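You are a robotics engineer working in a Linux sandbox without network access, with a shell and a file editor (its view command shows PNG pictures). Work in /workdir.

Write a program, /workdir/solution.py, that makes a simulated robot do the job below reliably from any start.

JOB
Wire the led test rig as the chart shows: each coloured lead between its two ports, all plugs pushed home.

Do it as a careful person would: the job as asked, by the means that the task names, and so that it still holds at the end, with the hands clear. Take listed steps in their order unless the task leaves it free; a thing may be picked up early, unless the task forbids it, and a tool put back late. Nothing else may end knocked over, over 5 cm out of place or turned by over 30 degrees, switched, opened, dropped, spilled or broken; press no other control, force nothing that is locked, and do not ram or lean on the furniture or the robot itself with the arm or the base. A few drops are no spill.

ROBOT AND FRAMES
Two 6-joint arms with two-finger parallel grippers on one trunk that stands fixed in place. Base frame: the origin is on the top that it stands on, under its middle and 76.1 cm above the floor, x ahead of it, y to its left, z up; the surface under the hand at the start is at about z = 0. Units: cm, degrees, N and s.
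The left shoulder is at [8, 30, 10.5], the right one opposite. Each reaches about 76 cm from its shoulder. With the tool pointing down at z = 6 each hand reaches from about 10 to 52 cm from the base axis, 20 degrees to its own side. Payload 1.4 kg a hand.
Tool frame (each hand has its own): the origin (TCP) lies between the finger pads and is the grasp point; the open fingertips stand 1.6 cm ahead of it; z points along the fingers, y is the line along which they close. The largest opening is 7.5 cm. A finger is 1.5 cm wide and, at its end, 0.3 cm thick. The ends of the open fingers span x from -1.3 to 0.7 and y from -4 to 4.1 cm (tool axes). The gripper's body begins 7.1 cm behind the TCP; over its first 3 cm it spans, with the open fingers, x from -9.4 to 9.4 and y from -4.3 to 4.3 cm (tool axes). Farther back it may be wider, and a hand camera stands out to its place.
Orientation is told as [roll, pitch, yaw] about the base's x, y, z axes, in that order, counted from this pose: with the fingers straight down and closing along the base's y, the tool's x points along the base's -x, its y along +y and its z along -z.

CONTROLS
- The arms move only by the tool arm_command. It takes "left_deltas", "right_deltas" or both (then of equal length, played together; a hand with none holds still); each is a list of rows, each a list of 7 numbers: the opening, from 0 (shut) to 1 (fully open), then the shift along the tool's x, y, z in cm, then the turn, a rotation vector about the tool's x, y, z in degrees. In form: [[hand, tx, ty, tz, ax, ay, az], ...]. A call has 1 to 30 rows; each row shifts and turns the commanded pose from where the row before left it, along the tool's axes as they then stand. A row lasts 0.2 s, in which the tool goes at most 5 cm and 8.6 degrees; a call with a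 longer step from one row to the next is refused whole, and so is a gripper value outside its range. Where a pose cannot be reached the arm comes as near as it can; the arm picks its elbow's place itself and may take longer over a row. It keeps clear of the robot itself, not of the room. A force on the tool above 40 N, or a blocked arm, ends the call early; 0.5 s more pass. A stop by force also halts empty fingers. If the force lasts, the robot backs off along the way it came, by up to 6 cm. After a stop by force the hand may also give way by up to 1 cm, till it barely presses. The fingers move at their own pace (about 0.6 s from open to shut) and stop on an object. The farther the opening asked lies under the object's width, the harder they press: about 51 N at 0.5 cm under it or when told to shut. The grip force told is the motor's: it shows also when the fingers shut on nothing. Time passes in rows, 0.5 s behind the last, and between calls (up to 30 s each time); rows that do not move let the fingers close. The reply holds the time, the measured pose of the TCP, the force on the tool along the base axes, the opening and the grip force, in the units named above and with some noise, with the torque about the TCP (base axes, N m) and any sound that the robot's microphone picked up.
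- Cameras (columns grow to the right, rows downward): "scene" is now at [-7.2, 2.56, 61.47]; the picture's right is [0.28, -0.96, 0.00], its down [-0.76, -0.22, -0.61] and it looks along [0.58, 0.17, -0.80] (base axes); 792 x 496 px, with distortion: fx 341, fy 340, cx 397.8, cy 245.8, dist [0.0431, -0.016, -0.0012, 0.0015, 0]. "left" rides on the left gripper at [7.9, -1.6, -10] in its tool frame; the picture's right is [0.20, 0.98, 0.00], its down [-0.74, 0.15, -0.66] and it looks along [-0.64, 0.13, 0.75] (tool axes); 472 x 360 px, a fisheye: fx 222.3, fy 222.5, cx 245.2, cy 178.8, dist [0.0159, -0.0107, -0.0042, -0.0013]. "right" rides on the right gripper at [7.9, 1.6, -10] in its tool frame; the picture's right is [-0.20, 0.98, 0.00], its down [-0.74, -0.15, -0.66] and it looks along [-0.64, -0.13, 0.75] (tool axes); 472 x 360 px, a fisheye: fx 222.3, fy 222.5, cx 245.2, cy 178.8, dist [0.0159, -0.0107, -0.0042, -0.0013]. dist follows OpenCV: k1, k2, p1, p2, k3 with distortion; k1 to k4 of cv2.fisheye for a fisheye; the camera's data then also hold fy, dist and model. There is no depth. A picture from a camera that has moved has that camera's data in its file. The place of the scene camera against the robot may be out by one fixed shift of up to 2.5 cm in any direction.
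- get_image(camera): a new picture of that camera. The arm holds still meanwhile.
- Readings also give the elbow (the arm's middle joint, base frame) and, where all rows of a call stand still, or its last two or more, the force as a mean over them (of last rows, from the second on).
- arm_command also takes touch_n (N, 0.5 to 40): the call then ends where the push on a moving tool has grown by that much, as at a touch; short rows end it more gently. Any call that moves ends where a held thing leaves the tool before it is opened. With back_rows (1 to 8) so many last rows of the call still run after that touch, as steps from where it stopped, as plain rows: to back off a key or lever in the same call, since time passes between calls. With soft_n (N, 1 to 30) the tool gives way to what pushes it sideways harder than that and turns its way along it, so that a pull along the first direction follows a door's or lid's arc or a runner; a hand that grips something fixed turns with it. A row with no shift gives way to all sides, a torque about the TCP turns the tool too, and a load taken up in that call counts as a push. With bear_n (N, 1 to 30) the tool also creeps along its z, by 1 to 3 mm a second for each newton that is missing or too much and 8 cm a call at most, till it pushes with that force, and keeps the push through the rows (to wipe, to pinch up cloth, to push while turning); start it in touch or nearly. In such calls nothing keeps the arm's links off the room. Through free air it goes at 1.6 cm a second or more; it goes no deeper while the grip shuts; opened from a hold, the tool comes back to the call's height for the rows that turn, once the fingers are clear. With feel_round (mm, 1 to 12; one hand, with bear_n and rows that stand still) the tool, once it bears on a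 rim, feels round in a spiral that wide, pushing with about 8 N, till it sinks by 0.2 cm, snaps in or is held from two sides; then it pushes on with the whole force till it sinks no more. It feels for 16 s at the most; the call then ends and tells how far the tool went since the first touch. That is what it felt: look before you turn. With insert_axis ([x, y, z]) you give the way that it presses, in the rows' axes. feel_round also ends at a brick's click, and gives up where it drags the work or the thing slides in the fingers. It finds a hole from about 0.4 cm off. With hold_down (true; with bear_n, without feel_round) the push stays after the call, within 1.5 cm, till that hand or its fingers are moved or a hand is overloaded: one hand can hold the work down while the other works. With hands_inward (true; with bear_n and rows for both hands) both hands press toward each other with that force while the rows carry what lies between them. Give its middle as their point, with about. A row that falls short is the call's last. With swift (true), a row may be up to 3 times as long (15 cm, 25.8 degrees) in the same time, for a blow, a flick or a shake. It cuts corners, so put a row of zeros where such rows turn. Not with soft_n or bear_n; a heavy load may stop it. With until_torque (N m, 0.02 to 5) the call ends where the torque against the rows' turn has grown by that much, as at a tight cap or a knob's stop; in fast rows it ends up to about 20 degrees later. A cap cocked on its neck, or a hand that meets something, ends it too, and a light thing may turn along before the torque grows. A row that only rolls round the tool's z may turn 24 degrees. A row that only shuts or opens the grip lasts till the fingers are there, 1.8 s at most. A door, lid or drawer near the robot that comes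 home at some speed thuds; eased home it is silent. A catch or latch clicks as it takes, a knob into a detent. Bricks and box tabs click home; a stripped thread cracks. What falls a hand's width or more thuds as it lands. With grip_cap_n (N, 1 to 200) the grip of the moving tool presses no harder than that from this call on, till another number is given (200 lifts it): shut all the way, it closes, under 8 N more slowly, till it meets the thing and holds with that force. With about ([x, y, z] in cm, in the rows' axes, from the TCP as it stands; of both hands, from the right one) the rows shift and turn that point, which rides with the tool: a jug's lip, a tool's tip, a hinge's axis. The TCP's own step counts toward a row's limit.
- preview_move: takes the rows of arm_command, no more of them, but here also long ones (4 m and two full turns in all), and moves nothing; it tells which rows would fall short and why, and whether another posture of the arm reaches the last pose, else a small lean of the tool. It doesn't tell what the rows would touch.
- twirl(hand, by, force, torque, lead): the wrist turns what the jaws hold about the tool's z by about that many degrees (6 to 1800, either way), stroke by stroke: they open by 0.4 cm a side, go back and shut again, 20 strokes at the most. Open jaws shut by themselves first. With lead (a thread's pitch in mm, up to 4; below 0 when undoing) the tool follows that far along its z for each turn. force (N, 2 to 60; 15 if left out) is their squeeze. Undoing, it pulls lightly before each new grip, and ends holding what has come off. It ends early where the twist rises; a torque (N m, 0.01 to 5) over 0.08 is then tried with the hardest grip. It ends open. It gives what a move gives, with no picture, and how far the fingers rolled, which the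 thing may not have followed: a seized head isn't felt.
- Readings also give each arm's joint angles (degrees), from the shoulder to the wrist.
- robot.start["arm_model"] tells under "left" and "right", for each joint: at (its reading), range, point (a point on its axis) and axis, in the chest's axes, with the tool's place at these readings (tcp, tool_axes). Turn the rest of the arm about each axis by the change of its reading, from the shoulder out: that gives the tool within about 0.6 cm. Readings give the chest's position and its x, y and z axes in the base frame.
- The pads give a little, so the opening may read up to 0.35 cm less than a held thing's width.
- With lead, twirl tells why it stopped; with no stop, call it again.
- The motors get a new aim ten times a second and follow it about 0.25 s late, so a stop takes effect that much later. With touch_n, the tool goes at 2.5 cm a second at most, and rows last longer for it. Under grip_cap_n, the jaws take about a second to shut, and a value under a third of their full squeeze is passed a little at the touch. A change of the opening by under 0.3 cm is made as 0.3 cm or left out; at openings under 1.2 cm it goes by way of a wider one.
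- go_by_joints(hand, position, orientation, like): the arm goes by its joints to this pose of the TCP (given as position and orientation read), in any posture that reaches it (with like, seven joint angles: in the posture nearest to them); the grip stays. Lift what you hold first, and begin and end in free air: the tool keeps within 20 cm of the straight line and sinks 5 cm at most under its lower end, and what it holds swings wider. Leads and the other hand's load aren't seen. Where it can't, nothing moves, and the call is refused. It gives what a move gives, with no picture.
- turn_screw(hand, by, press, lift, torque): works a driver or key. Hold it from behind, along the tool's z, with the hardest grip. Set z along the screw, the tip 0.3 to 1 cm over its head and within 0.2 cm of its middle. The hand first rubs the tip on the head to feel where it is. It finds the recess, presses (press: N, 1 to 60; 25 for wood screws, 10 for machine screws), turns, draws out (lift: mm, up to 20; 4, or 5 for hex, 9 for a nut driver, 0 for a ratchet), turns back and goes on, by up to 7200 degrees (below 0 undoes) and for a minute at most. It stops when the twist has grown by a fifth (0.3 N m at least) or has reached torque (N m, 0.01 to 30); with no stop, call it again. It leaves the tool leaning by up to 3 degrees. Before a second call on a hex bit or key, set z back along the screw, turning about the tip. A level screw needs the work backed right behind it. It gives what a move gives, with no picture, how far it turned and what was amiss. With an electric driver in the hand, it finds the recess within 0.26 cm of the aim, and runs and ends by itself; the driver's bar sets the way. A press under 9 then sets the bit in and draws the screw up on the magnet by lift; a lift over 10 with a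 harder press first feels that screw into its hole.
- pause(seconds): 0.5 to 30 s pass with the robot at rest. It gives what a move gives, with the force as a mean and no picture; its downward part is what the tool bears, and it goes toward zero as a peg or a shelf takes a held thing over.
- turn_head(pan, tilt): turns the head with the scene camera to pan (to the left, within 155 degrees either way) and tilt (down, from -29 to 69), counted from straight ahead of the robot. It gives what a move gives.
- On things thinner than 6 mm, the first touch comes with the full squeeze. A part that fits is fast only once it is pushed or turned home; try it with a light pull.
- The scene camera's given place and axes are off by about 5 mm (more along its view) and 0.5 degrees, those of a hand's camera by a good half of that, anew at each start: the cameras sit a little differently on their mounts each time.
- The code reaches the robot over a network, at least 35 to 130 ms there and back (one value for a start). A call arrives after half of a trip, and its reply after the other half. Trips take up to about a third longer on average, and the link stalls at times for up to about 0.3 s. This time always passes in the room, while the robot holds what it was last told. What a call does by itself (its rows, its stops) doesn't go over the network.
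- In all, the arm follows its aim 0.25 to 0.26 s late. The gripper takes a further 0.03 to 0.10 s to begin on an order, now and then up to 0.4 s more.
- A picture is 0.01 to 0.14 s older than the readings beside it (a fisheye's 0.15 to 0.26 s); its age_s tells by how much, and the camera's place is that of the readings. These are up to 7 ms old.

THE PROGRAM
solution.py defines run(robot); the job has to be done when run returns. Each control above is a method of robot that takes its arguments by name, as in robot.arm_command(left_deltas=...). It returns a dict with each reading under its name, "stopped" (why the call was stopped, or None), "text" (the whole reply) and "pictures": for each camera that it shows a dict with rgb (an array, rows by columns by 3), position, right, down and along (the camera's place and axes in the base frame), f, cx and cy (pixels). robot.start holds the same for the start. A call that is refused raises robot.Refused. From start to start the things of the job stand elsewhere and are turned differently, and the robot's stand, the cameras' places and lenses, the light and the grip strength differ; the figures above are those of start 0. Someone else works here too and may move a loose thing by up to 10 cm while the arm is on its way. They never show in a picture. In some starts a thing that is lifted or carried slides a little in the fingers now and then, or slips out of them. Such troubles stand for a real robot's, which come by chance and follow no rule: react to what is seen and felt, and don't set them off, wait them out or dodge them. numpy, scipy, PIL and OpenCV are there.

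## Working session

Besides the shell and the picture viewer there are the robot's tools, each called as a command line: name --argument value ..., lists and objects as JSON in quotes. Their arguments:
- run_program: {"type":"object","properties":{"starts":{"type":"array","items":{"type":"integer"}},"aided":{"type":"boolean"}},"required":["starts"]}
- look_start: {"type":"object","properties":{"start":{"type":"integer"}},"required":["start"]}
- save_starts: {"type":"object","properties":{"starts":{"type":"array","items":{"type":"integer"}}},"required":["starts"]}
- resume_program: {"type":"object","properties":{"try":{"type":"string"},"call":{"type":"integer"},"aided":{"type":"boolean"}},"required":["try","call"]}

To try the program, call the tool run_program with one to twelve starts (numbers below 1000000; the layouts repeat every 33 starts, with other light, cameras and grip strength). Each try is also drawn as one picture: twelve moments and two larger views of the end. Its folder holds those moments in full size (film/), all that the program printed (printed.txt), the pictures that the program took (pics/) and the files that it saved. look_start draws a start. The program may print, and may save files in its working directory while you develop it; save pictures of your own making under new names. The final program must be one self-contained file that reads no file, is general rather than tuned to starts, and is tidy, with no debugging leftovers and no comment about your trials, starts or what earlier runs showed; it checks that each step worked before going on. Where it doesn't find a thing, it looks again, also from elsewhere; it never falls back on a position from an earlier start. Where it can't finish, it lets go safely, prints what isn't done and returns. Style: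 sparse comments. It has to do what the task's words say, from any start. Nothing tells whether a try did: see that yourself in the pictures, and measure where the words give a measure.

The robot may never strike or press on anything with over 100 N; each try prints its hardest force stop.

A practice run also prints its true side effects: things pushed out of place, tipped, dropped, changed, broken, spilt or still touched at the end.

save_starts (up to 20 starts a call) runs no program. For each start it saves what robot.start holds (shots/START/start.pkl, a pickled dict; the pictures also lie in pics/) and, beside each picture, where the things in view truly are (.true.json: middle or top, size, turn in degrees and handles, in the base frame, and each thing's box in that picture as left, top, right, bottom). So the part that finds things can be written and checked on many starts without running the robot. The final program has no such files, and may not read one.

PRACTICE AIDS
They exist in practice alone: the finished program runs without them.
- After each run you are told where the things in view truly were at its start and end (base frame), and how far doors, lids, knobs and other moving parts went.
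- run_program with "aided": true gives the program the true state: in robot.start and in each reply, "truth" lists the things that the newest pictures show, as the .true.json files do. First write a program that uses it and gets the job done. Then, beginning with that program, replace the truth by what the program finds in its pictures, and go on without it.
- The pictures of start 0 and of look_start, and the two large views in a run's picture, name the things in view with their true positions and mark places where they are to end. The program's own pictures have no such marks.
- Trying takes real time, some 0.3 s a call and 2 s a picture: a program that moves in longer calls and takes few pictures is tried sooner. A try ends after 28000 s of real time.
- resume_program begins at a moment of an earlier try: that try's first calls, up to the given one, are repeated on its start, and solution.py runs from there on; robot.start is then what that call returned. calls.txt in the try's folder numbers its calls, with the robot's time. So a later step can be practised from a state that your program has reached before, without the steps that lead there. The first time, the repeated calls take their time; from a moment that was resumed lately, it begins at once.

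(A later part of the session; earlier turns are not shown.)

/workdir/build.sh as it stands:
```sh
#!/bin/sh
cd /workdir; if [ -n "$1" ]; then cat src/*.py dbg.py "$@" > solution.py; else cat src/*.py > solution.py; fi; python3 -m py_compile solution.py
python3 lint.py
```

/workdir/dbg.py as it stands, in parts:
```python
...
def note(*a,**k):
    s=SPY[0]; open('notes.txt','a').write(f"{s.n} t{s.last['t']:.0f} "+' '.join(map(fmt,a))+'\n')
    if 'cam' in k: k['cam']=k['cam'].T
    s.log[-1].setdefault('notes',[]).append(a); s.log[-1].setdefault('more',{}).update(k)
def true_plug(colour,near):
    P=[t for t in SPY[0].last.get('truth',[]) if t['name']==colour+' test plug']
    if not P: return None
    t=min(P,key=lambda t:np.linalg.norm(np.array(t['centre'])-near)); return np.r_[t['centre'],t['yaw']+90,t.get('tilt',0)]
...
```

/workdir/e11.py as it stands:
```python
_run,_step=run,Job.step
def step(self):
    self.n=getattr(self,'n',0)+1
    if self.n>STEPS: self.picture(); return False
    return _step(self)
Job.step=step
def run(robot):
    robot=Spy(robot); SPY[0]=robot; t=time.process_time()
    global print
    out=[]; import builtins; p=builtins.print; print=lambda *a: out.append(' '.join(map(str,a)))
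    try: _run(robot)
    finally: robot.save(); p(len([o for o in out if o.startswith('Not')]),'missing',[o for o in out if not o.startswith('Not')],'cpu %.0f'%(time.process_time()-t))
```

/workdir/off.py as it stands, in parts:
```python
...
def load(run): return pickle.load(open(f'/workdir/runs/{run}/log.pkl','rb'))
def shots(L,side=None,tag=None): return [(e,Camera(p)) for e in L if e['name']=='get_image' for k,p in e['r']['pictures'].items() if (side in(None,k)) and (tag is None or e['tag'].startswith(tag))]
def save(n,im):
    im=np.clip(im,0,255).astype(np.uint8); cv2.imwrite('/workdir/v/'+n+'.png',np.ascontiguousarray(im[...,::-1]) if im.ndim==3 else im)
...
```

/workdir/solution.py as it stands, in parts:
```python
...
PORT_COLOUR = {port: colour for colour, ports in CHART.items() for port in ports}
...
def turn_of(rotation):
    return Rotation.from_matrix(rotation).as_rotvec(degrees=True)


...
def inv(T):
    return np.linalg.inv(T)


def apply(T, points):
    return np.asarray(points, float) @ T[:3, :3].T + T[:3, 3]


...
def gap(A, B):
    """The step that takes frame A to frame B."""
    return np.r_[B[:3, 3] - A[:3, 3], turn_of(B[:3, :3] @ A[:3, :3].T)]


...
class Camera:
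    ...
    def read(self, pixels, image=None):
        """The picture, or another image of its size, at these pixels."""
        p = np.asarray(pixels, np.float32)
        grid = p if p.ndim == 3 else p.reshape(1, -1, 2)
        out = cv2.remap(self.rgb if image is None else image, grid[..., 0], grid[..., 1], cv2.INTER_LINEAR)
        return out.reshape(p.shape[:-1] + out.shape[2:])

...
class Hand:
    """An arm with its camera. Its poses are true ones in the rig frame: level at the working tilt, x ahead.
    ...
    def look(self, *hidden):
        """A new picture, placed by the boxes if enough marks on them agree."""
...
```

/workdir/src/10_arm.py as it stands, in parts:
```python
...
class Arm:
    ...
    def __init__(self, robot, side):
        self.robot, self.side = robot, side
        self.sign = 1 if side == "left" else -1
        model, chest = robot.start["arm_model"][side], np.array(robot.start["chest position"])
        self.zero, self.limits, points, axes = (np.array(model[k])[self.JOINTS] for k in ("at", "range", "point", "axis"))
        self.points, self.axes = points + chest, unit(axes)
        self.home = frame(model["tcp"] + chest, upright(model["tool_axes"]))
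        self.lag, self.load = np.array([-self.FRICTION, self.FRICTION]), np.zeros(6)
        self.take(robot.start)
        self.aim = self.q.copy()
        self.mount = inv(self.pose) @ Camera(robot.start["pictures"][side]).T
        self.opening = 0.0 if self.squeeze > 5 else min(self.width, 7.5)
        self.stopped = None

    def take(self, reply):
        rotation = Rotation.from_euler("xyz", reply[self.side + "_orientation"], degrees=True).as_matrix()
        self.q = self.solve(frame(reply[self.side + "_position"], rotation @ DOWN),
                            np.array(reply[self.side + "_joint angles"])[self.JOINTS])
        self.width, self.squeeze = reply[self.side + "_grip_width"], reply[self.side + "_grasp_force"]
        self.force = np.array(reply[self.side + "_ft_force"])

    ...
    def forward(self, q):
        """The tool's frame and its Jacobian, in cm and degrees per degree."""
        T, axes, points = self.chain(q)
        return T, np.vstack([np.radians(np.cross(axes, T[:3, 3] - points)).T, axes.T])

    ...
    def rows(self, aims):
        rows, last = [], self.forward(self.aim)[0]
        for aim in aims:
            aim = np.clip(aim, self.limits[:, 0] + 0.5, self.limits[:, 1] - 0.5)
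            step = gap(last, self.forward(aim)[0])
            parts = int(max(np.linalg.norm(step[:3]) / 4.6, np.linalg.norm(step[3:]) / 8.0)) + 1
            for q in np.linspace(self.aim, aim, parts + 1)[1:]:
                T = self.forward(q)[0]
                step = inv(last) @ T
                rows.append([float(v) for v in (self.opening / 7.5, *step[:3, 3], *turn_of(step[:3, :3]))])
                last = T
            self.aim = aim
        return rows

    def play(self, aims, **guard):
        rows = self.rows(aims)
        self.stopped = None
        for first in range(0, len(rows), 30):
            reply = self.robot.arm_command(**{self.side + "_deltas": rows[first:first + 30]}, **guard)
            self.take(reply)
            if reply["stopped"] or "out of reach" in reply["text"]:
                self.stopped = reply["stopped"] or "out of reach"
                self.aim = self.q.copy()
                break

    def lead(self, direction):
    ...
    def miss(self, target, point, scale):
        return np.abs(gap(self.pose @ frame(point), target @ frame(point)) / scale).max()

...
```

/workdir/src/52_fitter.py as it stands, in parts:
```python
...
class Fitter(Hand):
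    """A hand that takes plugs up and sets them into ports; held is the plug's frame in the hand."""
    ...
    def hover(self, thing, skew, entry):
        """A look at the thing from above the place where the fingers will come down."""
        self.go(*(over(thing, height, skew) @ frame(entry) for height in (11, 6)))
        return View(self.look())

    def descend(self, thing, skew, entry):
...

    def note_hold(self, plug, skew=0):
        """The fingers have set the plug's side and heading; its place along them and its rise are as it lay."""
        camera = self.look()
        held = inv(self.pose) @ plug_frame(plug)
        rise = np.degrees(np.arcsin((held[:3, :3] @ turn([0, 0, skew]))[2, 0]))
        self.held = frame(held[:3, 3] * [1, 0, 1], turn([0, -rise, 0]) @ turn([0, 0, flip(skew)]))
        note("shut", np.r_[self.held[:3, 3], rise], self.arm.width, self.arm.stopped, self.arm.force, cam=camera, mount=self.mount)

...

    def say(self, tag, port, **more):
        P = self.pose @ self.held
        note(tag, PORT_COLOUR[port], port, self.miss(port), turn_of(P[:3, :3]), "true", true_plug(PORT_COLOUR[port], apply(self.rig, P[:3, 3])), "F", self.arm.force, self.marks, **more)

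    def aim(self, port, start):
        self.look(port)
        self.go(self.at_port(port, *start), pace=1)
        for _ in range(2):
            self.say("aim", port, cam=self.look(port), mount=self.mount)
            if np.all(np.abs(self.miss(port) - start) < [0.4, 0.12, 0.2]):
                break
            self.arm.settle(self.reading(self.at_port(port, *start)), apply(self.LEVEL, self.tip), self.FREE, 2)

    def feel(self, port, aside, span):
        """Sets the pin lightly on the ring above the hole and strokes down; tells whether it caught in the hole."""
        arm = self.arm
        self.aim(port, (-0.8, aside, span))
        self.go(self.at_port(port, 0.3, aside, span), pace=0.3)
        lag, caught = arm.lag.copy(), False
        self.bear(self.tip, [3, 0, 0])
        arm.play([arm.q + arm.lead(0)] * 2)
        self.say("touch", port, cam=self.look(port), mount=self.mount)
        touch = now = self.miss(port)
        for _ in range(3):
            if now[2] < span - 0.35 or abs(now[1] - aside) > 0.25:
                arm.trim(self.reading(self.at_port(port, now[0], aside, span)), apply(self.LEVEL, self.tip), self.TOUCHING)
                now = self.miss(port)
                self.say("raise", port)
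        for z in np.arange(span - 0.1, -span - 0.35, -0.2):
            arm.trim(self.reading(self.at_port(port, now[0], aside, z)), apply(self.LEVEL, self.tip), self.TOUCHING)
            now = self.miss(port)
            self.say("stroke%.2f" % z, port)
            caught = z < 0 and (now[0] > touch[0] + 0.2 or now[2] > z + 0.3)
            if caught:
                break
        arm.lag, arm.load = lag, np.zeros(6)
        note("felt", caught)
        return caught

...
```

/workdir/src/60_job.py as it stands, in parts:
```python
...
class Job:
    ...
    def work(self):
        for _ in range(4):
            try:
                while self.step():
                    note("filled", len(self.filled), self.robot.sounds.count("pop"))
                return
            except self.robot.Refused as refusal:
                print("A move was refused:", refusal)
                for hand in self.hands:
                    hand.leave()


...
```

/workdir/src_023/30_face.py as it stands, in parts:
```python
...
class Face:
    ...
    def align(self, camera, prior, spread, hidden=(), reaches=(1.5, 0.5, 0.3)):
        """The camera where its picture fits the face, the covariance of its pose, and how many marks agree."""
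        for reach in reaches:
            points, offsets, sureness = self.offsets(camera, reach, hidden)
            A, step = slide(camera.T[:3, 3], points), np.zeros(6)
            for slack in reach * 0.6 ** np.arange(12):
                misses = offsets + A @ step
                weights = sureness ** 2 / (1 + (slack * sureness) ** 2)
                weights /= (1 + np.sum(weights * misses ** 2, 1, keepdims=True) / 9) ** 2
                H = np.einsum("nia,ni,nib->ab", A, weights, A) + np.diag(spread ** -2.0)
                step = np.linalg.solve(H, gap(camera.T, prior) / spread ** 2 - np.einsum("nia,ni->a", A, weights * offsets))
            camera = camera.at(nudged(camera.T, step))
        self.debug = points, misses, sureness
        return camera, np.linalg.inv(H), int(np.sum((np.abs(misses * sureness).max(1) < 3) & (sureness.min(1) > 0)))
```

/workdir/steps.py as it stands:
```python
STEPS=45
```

View /workdir/v/b.png

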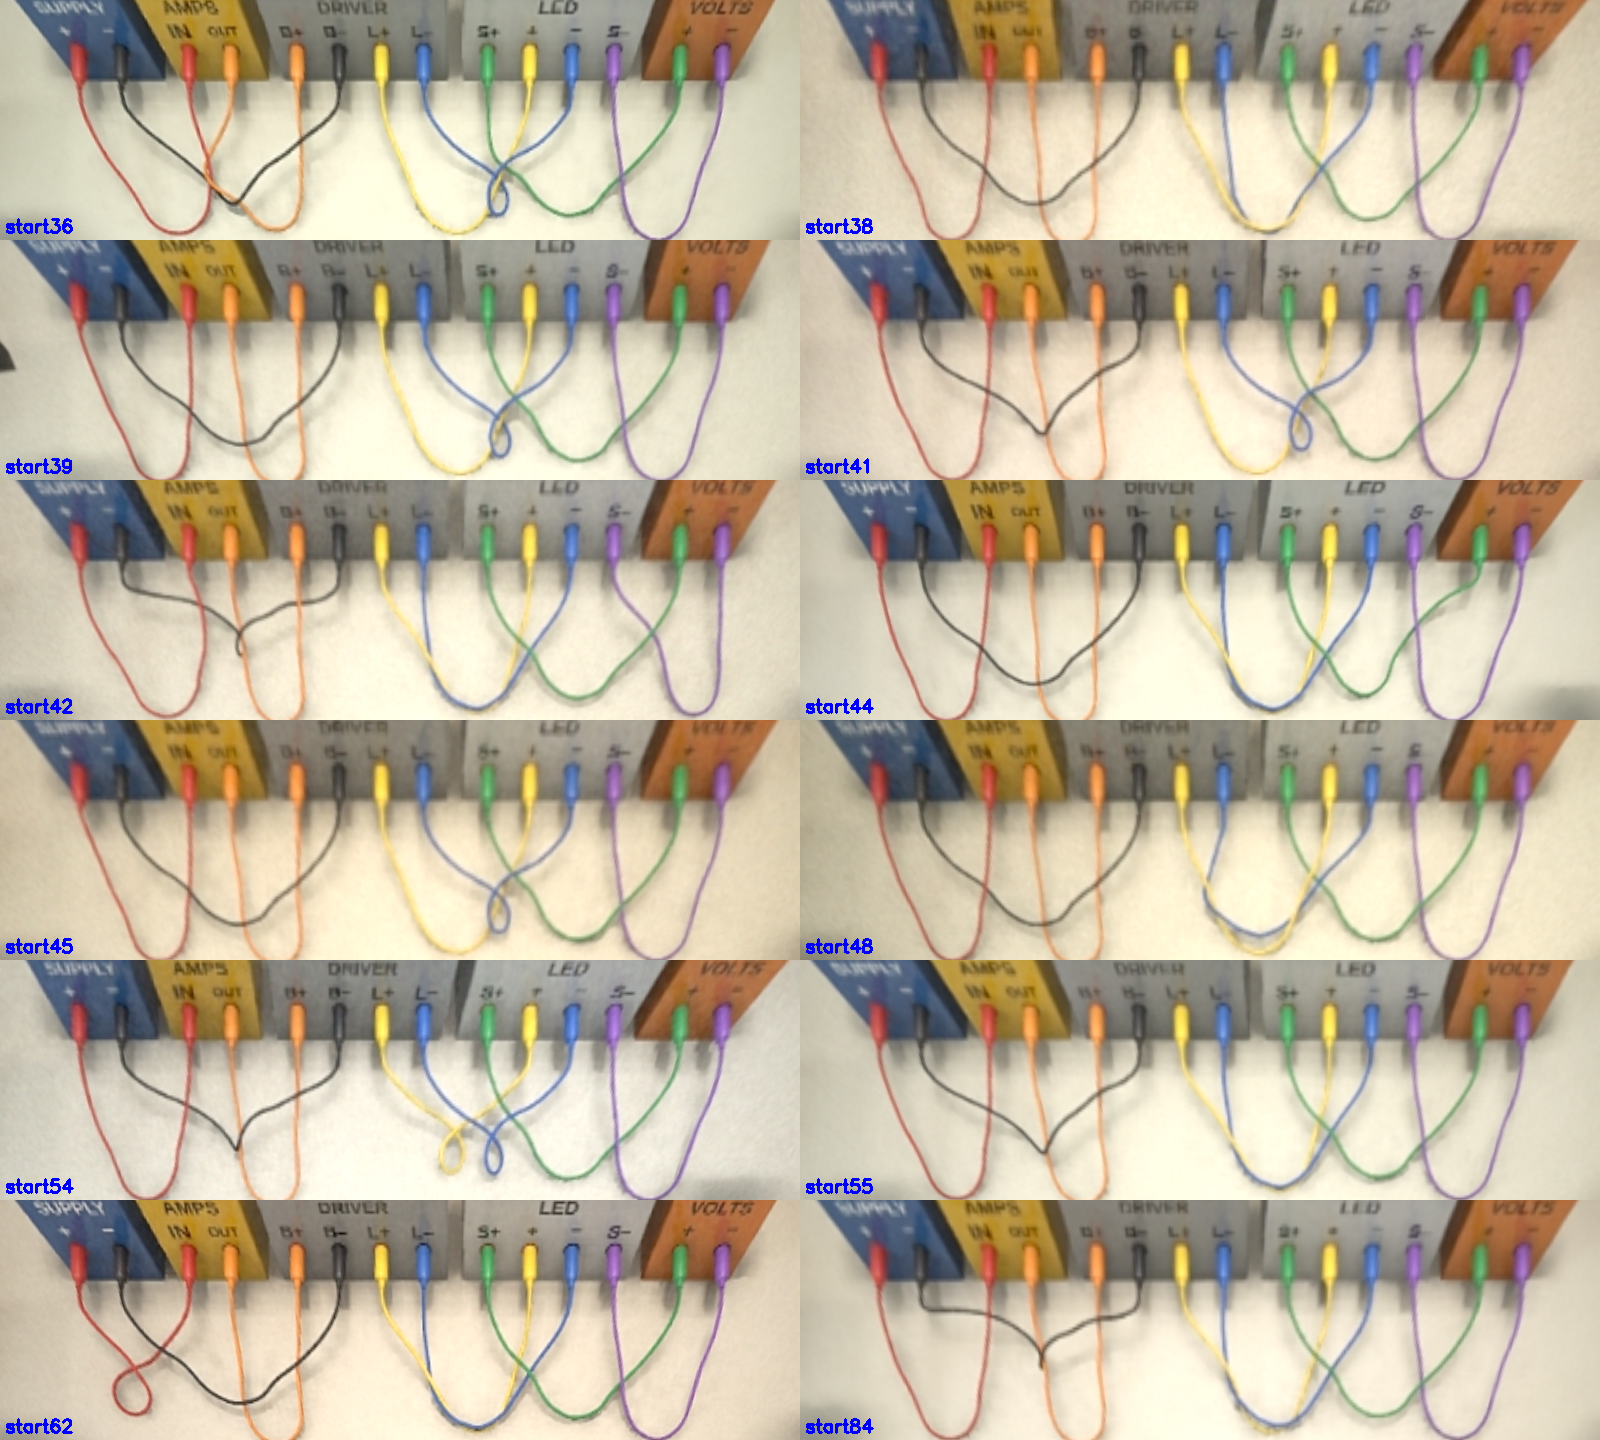

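```bash
cd /workdir; python3 s.py 023_start62 | cut -c1-200; python3 s.py 023_start42 | cut -c1-200; cat sv.py; cat pk.py
```

```text
== 023_start62 clean 12 of 21 t t810
  19 wire blu (-8,-1,-22)>10 s 16/4!
  55 wire blu (-6,1,46)>7 s 16/0!
  91 wire red (-16,21,-25)>2 s 12/0!
  127 wire red (-16,15,-82)>0 s 12/0!
  161 wire ora (-6,11,-14)>4 s 12/0!
  194 wire ora (-4,15,3)>3 s 16/0!
  227 wire bla (-6,34,-36)>5 s 16/0!
  265 search black 26.31 0.65
  269 search black 36. 0.65
  273 search black 14.31 0.65
  273 wire bla (-10,28,43)>1 e0,2 c0.14 c0.06
  286 search black 17. 0.32
  290 search black 29. 0.54
  294 search black 5. 0.54
  294 wire bla (-9,28,52)>1 e-5,0 c0.22 s 12/0!
  329 wire yel (-8,-13,6)>9 e-1.5,0 s 12/0!
  366 wire yel (-5,-7,15)>6 e-1.5,0 s 16/0!
  399 wire gre (-13,-18,24)>8 s 16/0!
  434 wire gre (-10,-22,-48)>12 e0,1^ s 12/0!
  469 wire pur (-6,-31,-25)>11 e0,-1 s 16/0!
  503 wire pur (-8,-34,-46)>13 e0,1 s 12/0!
== 023_start42 clean 7 of 18 t t936
  19 wire pur (-9,-27,-33)>13 s 12/0!
  55 wire pur (-7,-23,19)>11 s 16/0!
  90 wire blu (-10,-1,-11)>10^ s 16/0!
  130 wire blu (-8,1,52)>7 W1.15 g1.23,-0.74 s 16/4!
  167 wire bla (-13,29,-1)>1^^ s 16/-4!
  208 wire bla (-9,37,39)>5 e-5,0^^^ S(0.2,-0.5)^^^ S(0.1,-0.9)^^^ s 12/0!
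  291 wire red (-16,18,-17)>2 SNAG
  312 wire ora (-13,8,-3)>4^^^ S(0.1,-0.5)^^^ s 12/0!
  366 wire ora (-5,16,16)>3 e0,1^^ s 12/0!
  402 tug red (-18,19,-20)>(-23,15) s3 k-45 cr0.17 SNAG
  416 wire yel (-8,-14,3)>9 e-1.5,1 s 16/0!
  450 wire yel (-5,-7,10)>6 e-1.5,0 s 16/4!
  486 wire gre (-18,-21,-30)>12^^^ s 6/0!
  524 wire gre (-11,-16,50)>8 s 16/4!
  559 wire red (-20,16,-50)>2^ s 6/0!
  595 tug red (-3,20,-23)>(-11,27) s4 k0 cr0. e-3,2
  611 tug red (-3,21,-16)>(-11,32) s6 k0 cr0.
  625 wire red (-6,32,33)>0 e0,1 W1.15 g0.96,-0.8 s 16/4!
from off import *
# rectified scene views: sv.py run:n,n,n run:a-b ...  (nearest scene picture to each call number; 9999 = last); zoomed round the action
ims=[]; k=.11
for a in sys.argv[1:]:
    run,ns=a.split(':'); S,L=load(run); sc=shots(L,'scene'); eye=[e['more']['cam'] for e,c in sc if 'cam' in e.get('more',{})][0]; y0=0
    if '-' in ns: lo,hi=map(int,ns.split('-')); pick=[s for s in sc if lo<=s[0]['n']<=hi]
    else: pick=[min(sc,key=lambda s:abs(s[0]['n']-int(n))) for n in ns.split(',')]
    for i,(e,c) in enumerate(pick):
        acts=[(f,a) for f in L[e['n']-1:e['n']+30] for a in f.get('notes',[]) if a[0] in('wire','tug','press')][:1]
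        if acts and (i==0 or '-' not in ns): a=acts[0][1]; y0=PORT_Y[a[2]] if a[0]=='press' else a[2][1]
        y,x=np.meshgrid(np.arange(y0+20,y0-20-1e-6,-k)[:363],np.arange(6,-23,-k)); im=c.at(eye).sample(np.dstack([x,y,0*x+.4]))
        im=np.ascontiguousarray(255*np.clip(im/np.percentile(im,97),0,1)**.8); px=lambda p:(int((y0+20-p[1])/k),int((6-p[0])/k)); t=''
        for f,a in acts:
            t=f"{a[0]} {a[1]} {a[-1] if a[0]!='tug' else ''}"
            if a[0]!='press': cv2.circle(im,px(a[2]),14,(255,0,255),1)
            if a[0]=='tug': cv2.arrowedLine(im,px(f['more']['path'][int(round(a[4]/STEP))]),px(a[3]),(0,200,200),1)
        cv2.putText(im,f"{run[9:]}:{e['n']} "+t,(5,257),0,.5,(0,0,0),2); ims.append(im)
save('b',sheet(ims,4))
from off import *
# the two looks of a pick and the look after shutting, with the fitted outline: pk.py run:n ...
ims=[]
for a in sys.argv[1:]:
    run,ns=a.split(':'); S,L=load(run)
    for n in map(int,ns.split(',')):
        row=[]
        for e,c in shots(L):
            if n<e['n']<n+17 and c.fisheye and 'cam' in e.get('more',{}) and len(row)<3 and e['notes'][0][0] in('pick','shut'):
                c=c.at(e['more']['cam']); p=e['more'].get('plug',None); p=last if p is None else p; last=p
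                im=np.ascontiguousarray(plugcrop(c,p,44,3)); im=np.ascontiguousarray(np.clip(255*(im/np.percentile(im,97))**.7,0,255).astype(np.uint8)); cv2.putText(im,f"{run[9:]}:{e['n']} {e['notes'][0][0]}",(5,15),0,.5,(255,255,0),2); row.append(im)
        ims+=row+[np.zeros((264,264,3))]*(3-len(row))
save('b',sheet(ims,6))
```

```bash
cd /workdir; python3 - <<'E'
from off import *
S,L=load('023_start36'); e,c=shots(L,'scene')[0]
im=cv2.resize(c.rgb[0:260,200:600],None,fx=3,fy=3,interpolation=cv2.INTER_CUBIC); save('a',im)
E
awk '$1>=208 && $1<=290' runs/023_start42/notes.txt | grep -v "stroke\|shown\|loose\|lead " | cut -c1-150 | head -50
```

```text
208 t297 wire black [-9.32 36.86  0.64 39.12  0.  ] 0.09 5
210 t301 pick black 6 [-9.56 36.8   0.74 42.43 -3.9 ] 0.61 10 0 [-5  0  0]
212 t304 pick black 2 [-9.4  36.8   0.71 43.94 -2.83] 0.39 6 0
216 t310 light 1.28 3.6 1.75
217 t313 flat 1.24 [-2.7 -1.  15.3] 1.42
219 t314 shut [ 0.9 -0.  -0.9 -0.2] 1.15 None [-1.5  0.6 14.4]
221 t336 carry None 1.15 [ 0.9 -1.5  2.2]
224 t338 aim black 5 [-1.06  0.06 -0.31] [ 1.55  0.43 -0.47] true [41.2  9.7  3.6 -1.  91. ] F [-3.6  2.2 -0.5] 19
227 t340 aim black 5 [-0.57  0.03  0.04] [ 1.31 -0.92 -0.05] true [41.7  9.7  3.9 -1.  92. ] F [-0.6 -0.1 -0.3] 22
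232 t345 touch black 5 [-0.29  0.21 -0.47] [ 1.65  1.2  -0.61] true [42.   9.8  3.4 -1.  90. ] F [-2.5 -0.1 -0.3] 20
233 t346 raise black 5 [-0.22  0.17 -0.31] [0.92 0.93 0.27] true [42.   9.8  3.4  0.  90. ] F [-1.2 -2.4 -0.8] 20
234 t348 raise black 5 [-0.2   0.18 -0.29] [0.85 0.83 0.3 ] true [42.   9.8  3.4  0.  90. ] F [-0.5 -3.  -1.8] 20
235 t349 raise black 5 [-0.2   0.18 -0.25] [0.86 0.82 0.4 ] true [42.   9.8  3.5  0.  90. ] F [ 0.1 -2.8 -1.4] 20
240 t354 felt False
244 t357 aim black 5 [-0.84  0.12  0.28] [ 1.15 -0.36 -0.26] true [41.4  9.8  4.1 -1.  91. ] F [-4.1  3.3 -1.8] 22
247 t359 aim black 5 [-0.82  0.09  0.28] [ 0.88 -0.37  0.02] true [41.5  9.7  4.1 -1.  91. ] F [-0.9  0.9  0.7] 22
251 t363 touch black 5 [-0.29  0.29 -0.35] [ 1.73  1.22 -0.49] true [42.   9.9  3.6 -1.  90. ] F [-3.7 -0.6  0.7] 20
252 t364 raise black 5 [-0.21  0.14  0.01] [ 0.91  0.86 -0.08] true [42.   9.8  3.7  0.  90. ] F [-0.1 -2.9 -1.1] 20
253 t365 raise black 5 [-0.21  0.15  0.05] [0.78 0.85 0.1 ] true [42.   9.8  3.8  0.  90. ] F [-0.4 -0.8 -2.8] 20
254 t366 raise black 5 [-0.21  0.16  0.06] [0.86 0.85 0.16] true [42.   9.8  3.8  0.  90. ] F [-2.6 -0.4 -3.1] 20
261 t374 felt False
265 t377 aim black 5 [-0.86  0.03  0.31] [ 1.05 -0.28 -0.43] true [41.4  9.7  4.1 -1.  91. ] F [-3.2  2.6 -1.4] 22
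268 t379 aim black 5 [-0.76  0.25  0.38] [ 1.35 -0.59  0.19] true [41.5  9.9  4.2 -1.  92. ] F [-0.7  0.9  0. ] 22
273 t384 touch black 5 [-0.01 -0.01  0.11] [ 1.    0.35 -0.68] true [42.3  9.6  4.  -1.  91. ] F [-2.4 -0.4 -1.5] 21
274 t386 raise black 5 [-0.02 -0.    0.23] [ 0.76  0.31 -0.14] true [42.3  9.6  4.  -1.  91. ] F [ 0.7 -2.1 -3.9] 21
275 t387 raise black 5 [0.01 0.02 0.26] [ 1.04  0.14 -0.39] true [42.3  9.6  4.  -1.  91. ] F [ 1.5 -2.8 -3.3] 21
276 t388 raise black 5 [0.01 0.02 0.26] [ 1.04  0.14 -0.39] true [42.3  9.6  4.  -1.  91. ] F [ 1.  -2.1 -2.8] 21
283 t395 felt True
284 t396 push6/0 black 5 [ 0.77  0.22 -0.01] [ 1.3   0.11 -0.77] true [42.9  9.6  3.9 -2.  91. ] F [-16.5   2.6   4.2] 21
285 t397 push12/0 black 5 [1.39 0.32 0.11] [ 1.18 -0.4  -0.32] true [43.4  9.6  3.9 -2.  92. ] F [-19.9   3.3   4.5] 21
286 t398 eased black 5 [ 1.04 -0.05 -0.01] [ 0.86  0.28 -0.65] true [43.4  9.6  3.9 -2.  92. ] F [-2.3  0.1  1.4] 21
290 t405 filled 6 0
```

View /workdir/v/a.png

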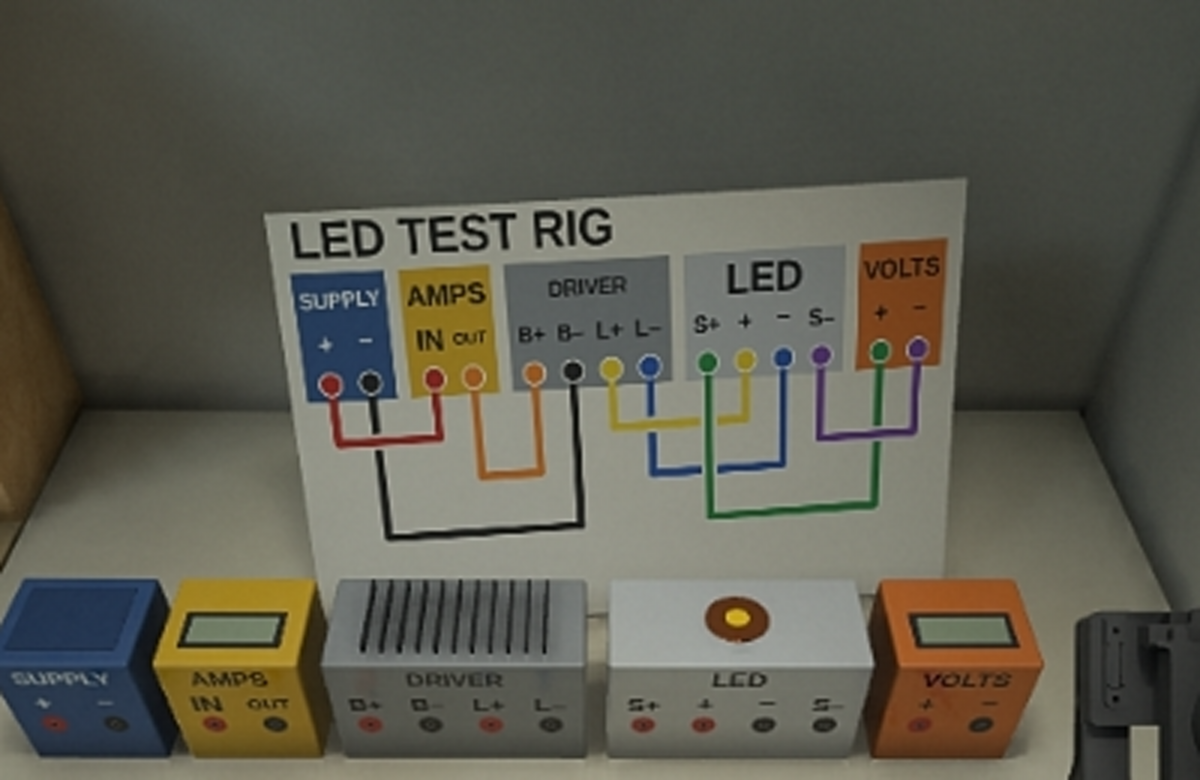

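```bash
cd /workdir; python3 - <<'E'
def sub(f,a,b):
    s=open(f).read(); assert s.count(a)==1,(f,a,s.count(a)); open(f,'w').write(s.replace(a,b))
F='src/52_fitter.py'
sub(F,'''    def say(self, tag, port, **more):
        P = self.pose @ self.held
        note(tag, PORT_COLOUR[port], port, self.miss(port), turn_of(P[:3, :3]), "true", true_plug(PORT_COLOUR[port], apply(self.rig, P[:3, 3])), "F", self.arm.force, self.marks, **more)

''','')
sub(F,'''            self.say("aim", port, cam=self.look(port), mount=self.mount)
''','''            self.look(port)
            self.say("aim", port, cam=self.cam, mount=self.mount)
''')
sub(F,'''        self.say("touch", port, cam=self.look(port), mount=self.mount)
''','''        self.look(port)
        self.say("touch", port, cam=self.cam, mount=self.mount)
''')
sub(F,'''        camera = self.look()
        held =''','''        self.look()
        held =''')
sub(F,'cam=camera, mount','cam=self.cam, mount')
s=open(F).read().replace('note_hold','measure_hold'); open(F,'w').write(s)
sub('src/30_face.py','''        self.debug = points, misses, sureness
''','')
sub('src/60_job.py','''                    note("filled", len(self.filled), self.robot.sounds.count("pop"))
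''','''                    note("filled", len(self.filled), self.robot.sounds.count("pop"))
                    pass
''')
sub('src/10_arm.py','''        rows, last = [], self.forward(self.aim)[0]
        for aim in aims:
            aim = np.clip(aim, self.limits[:, 0] + 0.5, self.limits[:, 1] - 0.5)
            step = gap(last, self.forward(aim)[0])
            parts = int(max(np.linalg.norm(step[:3]) / 4.6, np.linalg.norm(step[3:]) / 8.0)) + 1
            for q in np.linspace(self.aim, aim, parts + 1)[1:]:
                T = self.forward(q)[0]
                step = inv(last) @ T
                rows.append([float(v) for v in (self.opening / 7.5, *step[:3, 3], *turn_of(step[:3, :3]))])
                last = T
            self.aim = aim
        return rows

    def play(self, aims, **guard):
        rows = self.rows(aims)
        self.stopped = None
        for first in range(0, len(rows), 30):
            reply = self.robot.arm_command(**{self.side + "_deltas": rows[first:first + 30]}, **guard)
            self.take(reply)
            if reply["stopped"] or "out of reach" in reply["text"]:
                self.stopped = reply["stopped"] or "out of reach"
                self.aim = self.q.copy()
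                break
''','''        """The rows that lead through these aims, and the aim after each row."""
        rows, path, last = [], [self.aim], self.forward(self.aim)[0]
        for aim in np.clip(aims, self.limits[:, 0] + 0.5, self.limits[:, 1] - 0.5):
            step = gap(last, self.forward(aim)[0])
            parts = int(max(np.linalg.norm(step[:3]) / 4.6, np.linalg.norm(step[3:]) / 8.0)) + 1
            for q in np.linspace(path[-1], aim, parts + 1)[1:]:
                T = self.forward(q)[0]
                step, last = inv(last) @ T, T
                rows.append([float(v) for v in (self.opening / 7.5, *step[:3, 3], *turn_of(step[:3, :3]))])
                path.append(q)
        return rows, path[1:]

    def play(self, aims, **guard):
        rows, path = self.rows(aims)
        for first in range(0, len(rows), 30):
            reply = self.robot.arm_command(**{self.side + "_deltas": rows[first:first + 30]}, **guard)
            self.take(reply)
            self.stopped = bool(reply["stopped"]) or "out of reach" in reply["text"]
            self.aim = self.q.copy() if self.stopped else path[first:first + 30][-1]
            if self.stopped:
                break
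''')
sub('src/10_arm.py','self.stopped = None','self.stopped = False')
open('dbg.py','a').write('''def _say(self, tag, port, **more):
    P = self.pose @ self.held
    note(tag, PORT_COLOUR[port], port, self.miss(port), turn_of(P[:3, :3]), "true", true_plug(PORT_COLOUR[port], apply(self.rig, P[:3, 3])), "F", self.arm.force, self.marks, **more)
Fitter.say=_say
_look=Hand.look
def _look2(self,*a):
    self.cam=_look(self,*a); return self.cam
Hand.look=_look2
''')
open('final.sh','w').write('''#!/bin/sh
cd /workdir; cat src/*.py | grep -v -E '^\\s*(note|self\\.say)\\(' > solution.py; python3 -m py_compile solution.py; python3 lint.py
''')
E
chmod +x final.sh; ./final.sh; grep -n "note\|say\|debug\|true_\|\.cam\b" solution.py; wc solution.py; awk '{ if (length>140) n++ } END {print n}' solution.py; cat s.py; grep -h survey runs/02[13]*/notes.txt | awk '{print $5}' | sort -n | uniq -c | tr '\n' ';'
```

```text
unused: ['run']
646:def true_mount(cameras):
708:        self.mount = inv(self.LEVEL) @ true_mount([c.at(self.arm.mount) for c in cameras])[0]
 1338  8637 67822 solution.py
3
import sys,re,glob
# one line per action: s.py run [bad]
def nums(t): return [float(x) for x in re.findall(r'-?\d+\.?\d*',t)]
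for run in sys.argv[1].split(','):
  for f in sorted(glob.glob(f'runs/{run}*/notes.txt' if '_' not in run else f'runs/{run}/notes.txt')):
    print('==',f.split('/')[1],end=''); bad=len(sys.argv)>2; rows=[]; pops='0'
    for l in open(f):
        w=l.split(); n,tag=w[0],w[2]; br=re.findall(r'\[(.*?)\]',l)
        if tag in('wire','press','tug'):
            v=nums(br[0]) if br else None; r=f"{n} {tag} {w[3][:3]}"+(f" ({v[0]:.0f},{v[1]:.0f},{v[3]:.0f})" if v else '')
            if tag=='tug': t=nums(br[1]); r+=f">({t[0]:.0f},{t[1]:.0f}) s{float(w[-3]):.0f} k{w[-2]} cr{w[-1]}"
            else: r+=f">{w[-1]}"+(f" cr{w[-2]}" if tag=='wire' and float(w[-2])>.3 else '')
            rows.append(r)
        elif tag in('no','search','why'): rows.append(n+' '+' '.join(w[2:]))
        elif not rows: continue
        elif tag in('pick','cable'):
            c=nums(l.split(']')[1])
            if len(br)>1 and any(nums(br[1])): rows[-1]+=' e%g,%g'%tuple(nums(br[1])[:2])
            if c[0]<.25: rows[-1]+=f" c{c[0]:.2f}"
        elif tag=='shut':
            x=nums(l.split(']')[1])[0]; g=nums(br[0])
            if not 1.1<x<1.2 or not .3<g[0]<1.4 or not -1.35<g[2]<-.8: rows[-1]+=f" W{x} g{g[0]},{g[2]}"
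        elif tag=='carry' and w[3]!='None': rows[-1]+=' SNAG'
        elif tag=='raise': rows[-1]+='^'
        elif tag.startswith('stroke'): v=nums(br[0])
        elif tag=='felt': rows[-1]+=' s' if w[3]=='True' else f" S({v[1]:.1f},{v[2]:.1f})"
        elif tag.startswith('push'): last=tag[4:]
        elif tag=='lead': snap=w[-1]=='True'
        elif tag=='eased': rows[-1]+=f" {last}{'!' if snap else '?'}"
        elif tag=='filled' and w[4]!=pops: pops=w[4]; rows[-1]+=' POP'
    ok=[r for r in rows if re.search(r'>\d+( e\S+)?\^* s \d+/0!$',r)]
    print(' clean',len(ok),'of',len(rows),'t',w[1])
    for r in rows:
        if not bad or r not in ok: print(' ',r)
      3 6;     15 7;     21 8;      1 9;      8 11;     32 12;
```

```bash
cd /workdir; ./build.sh steps.py e11.py
```

```text
unused: ['true_near']
```

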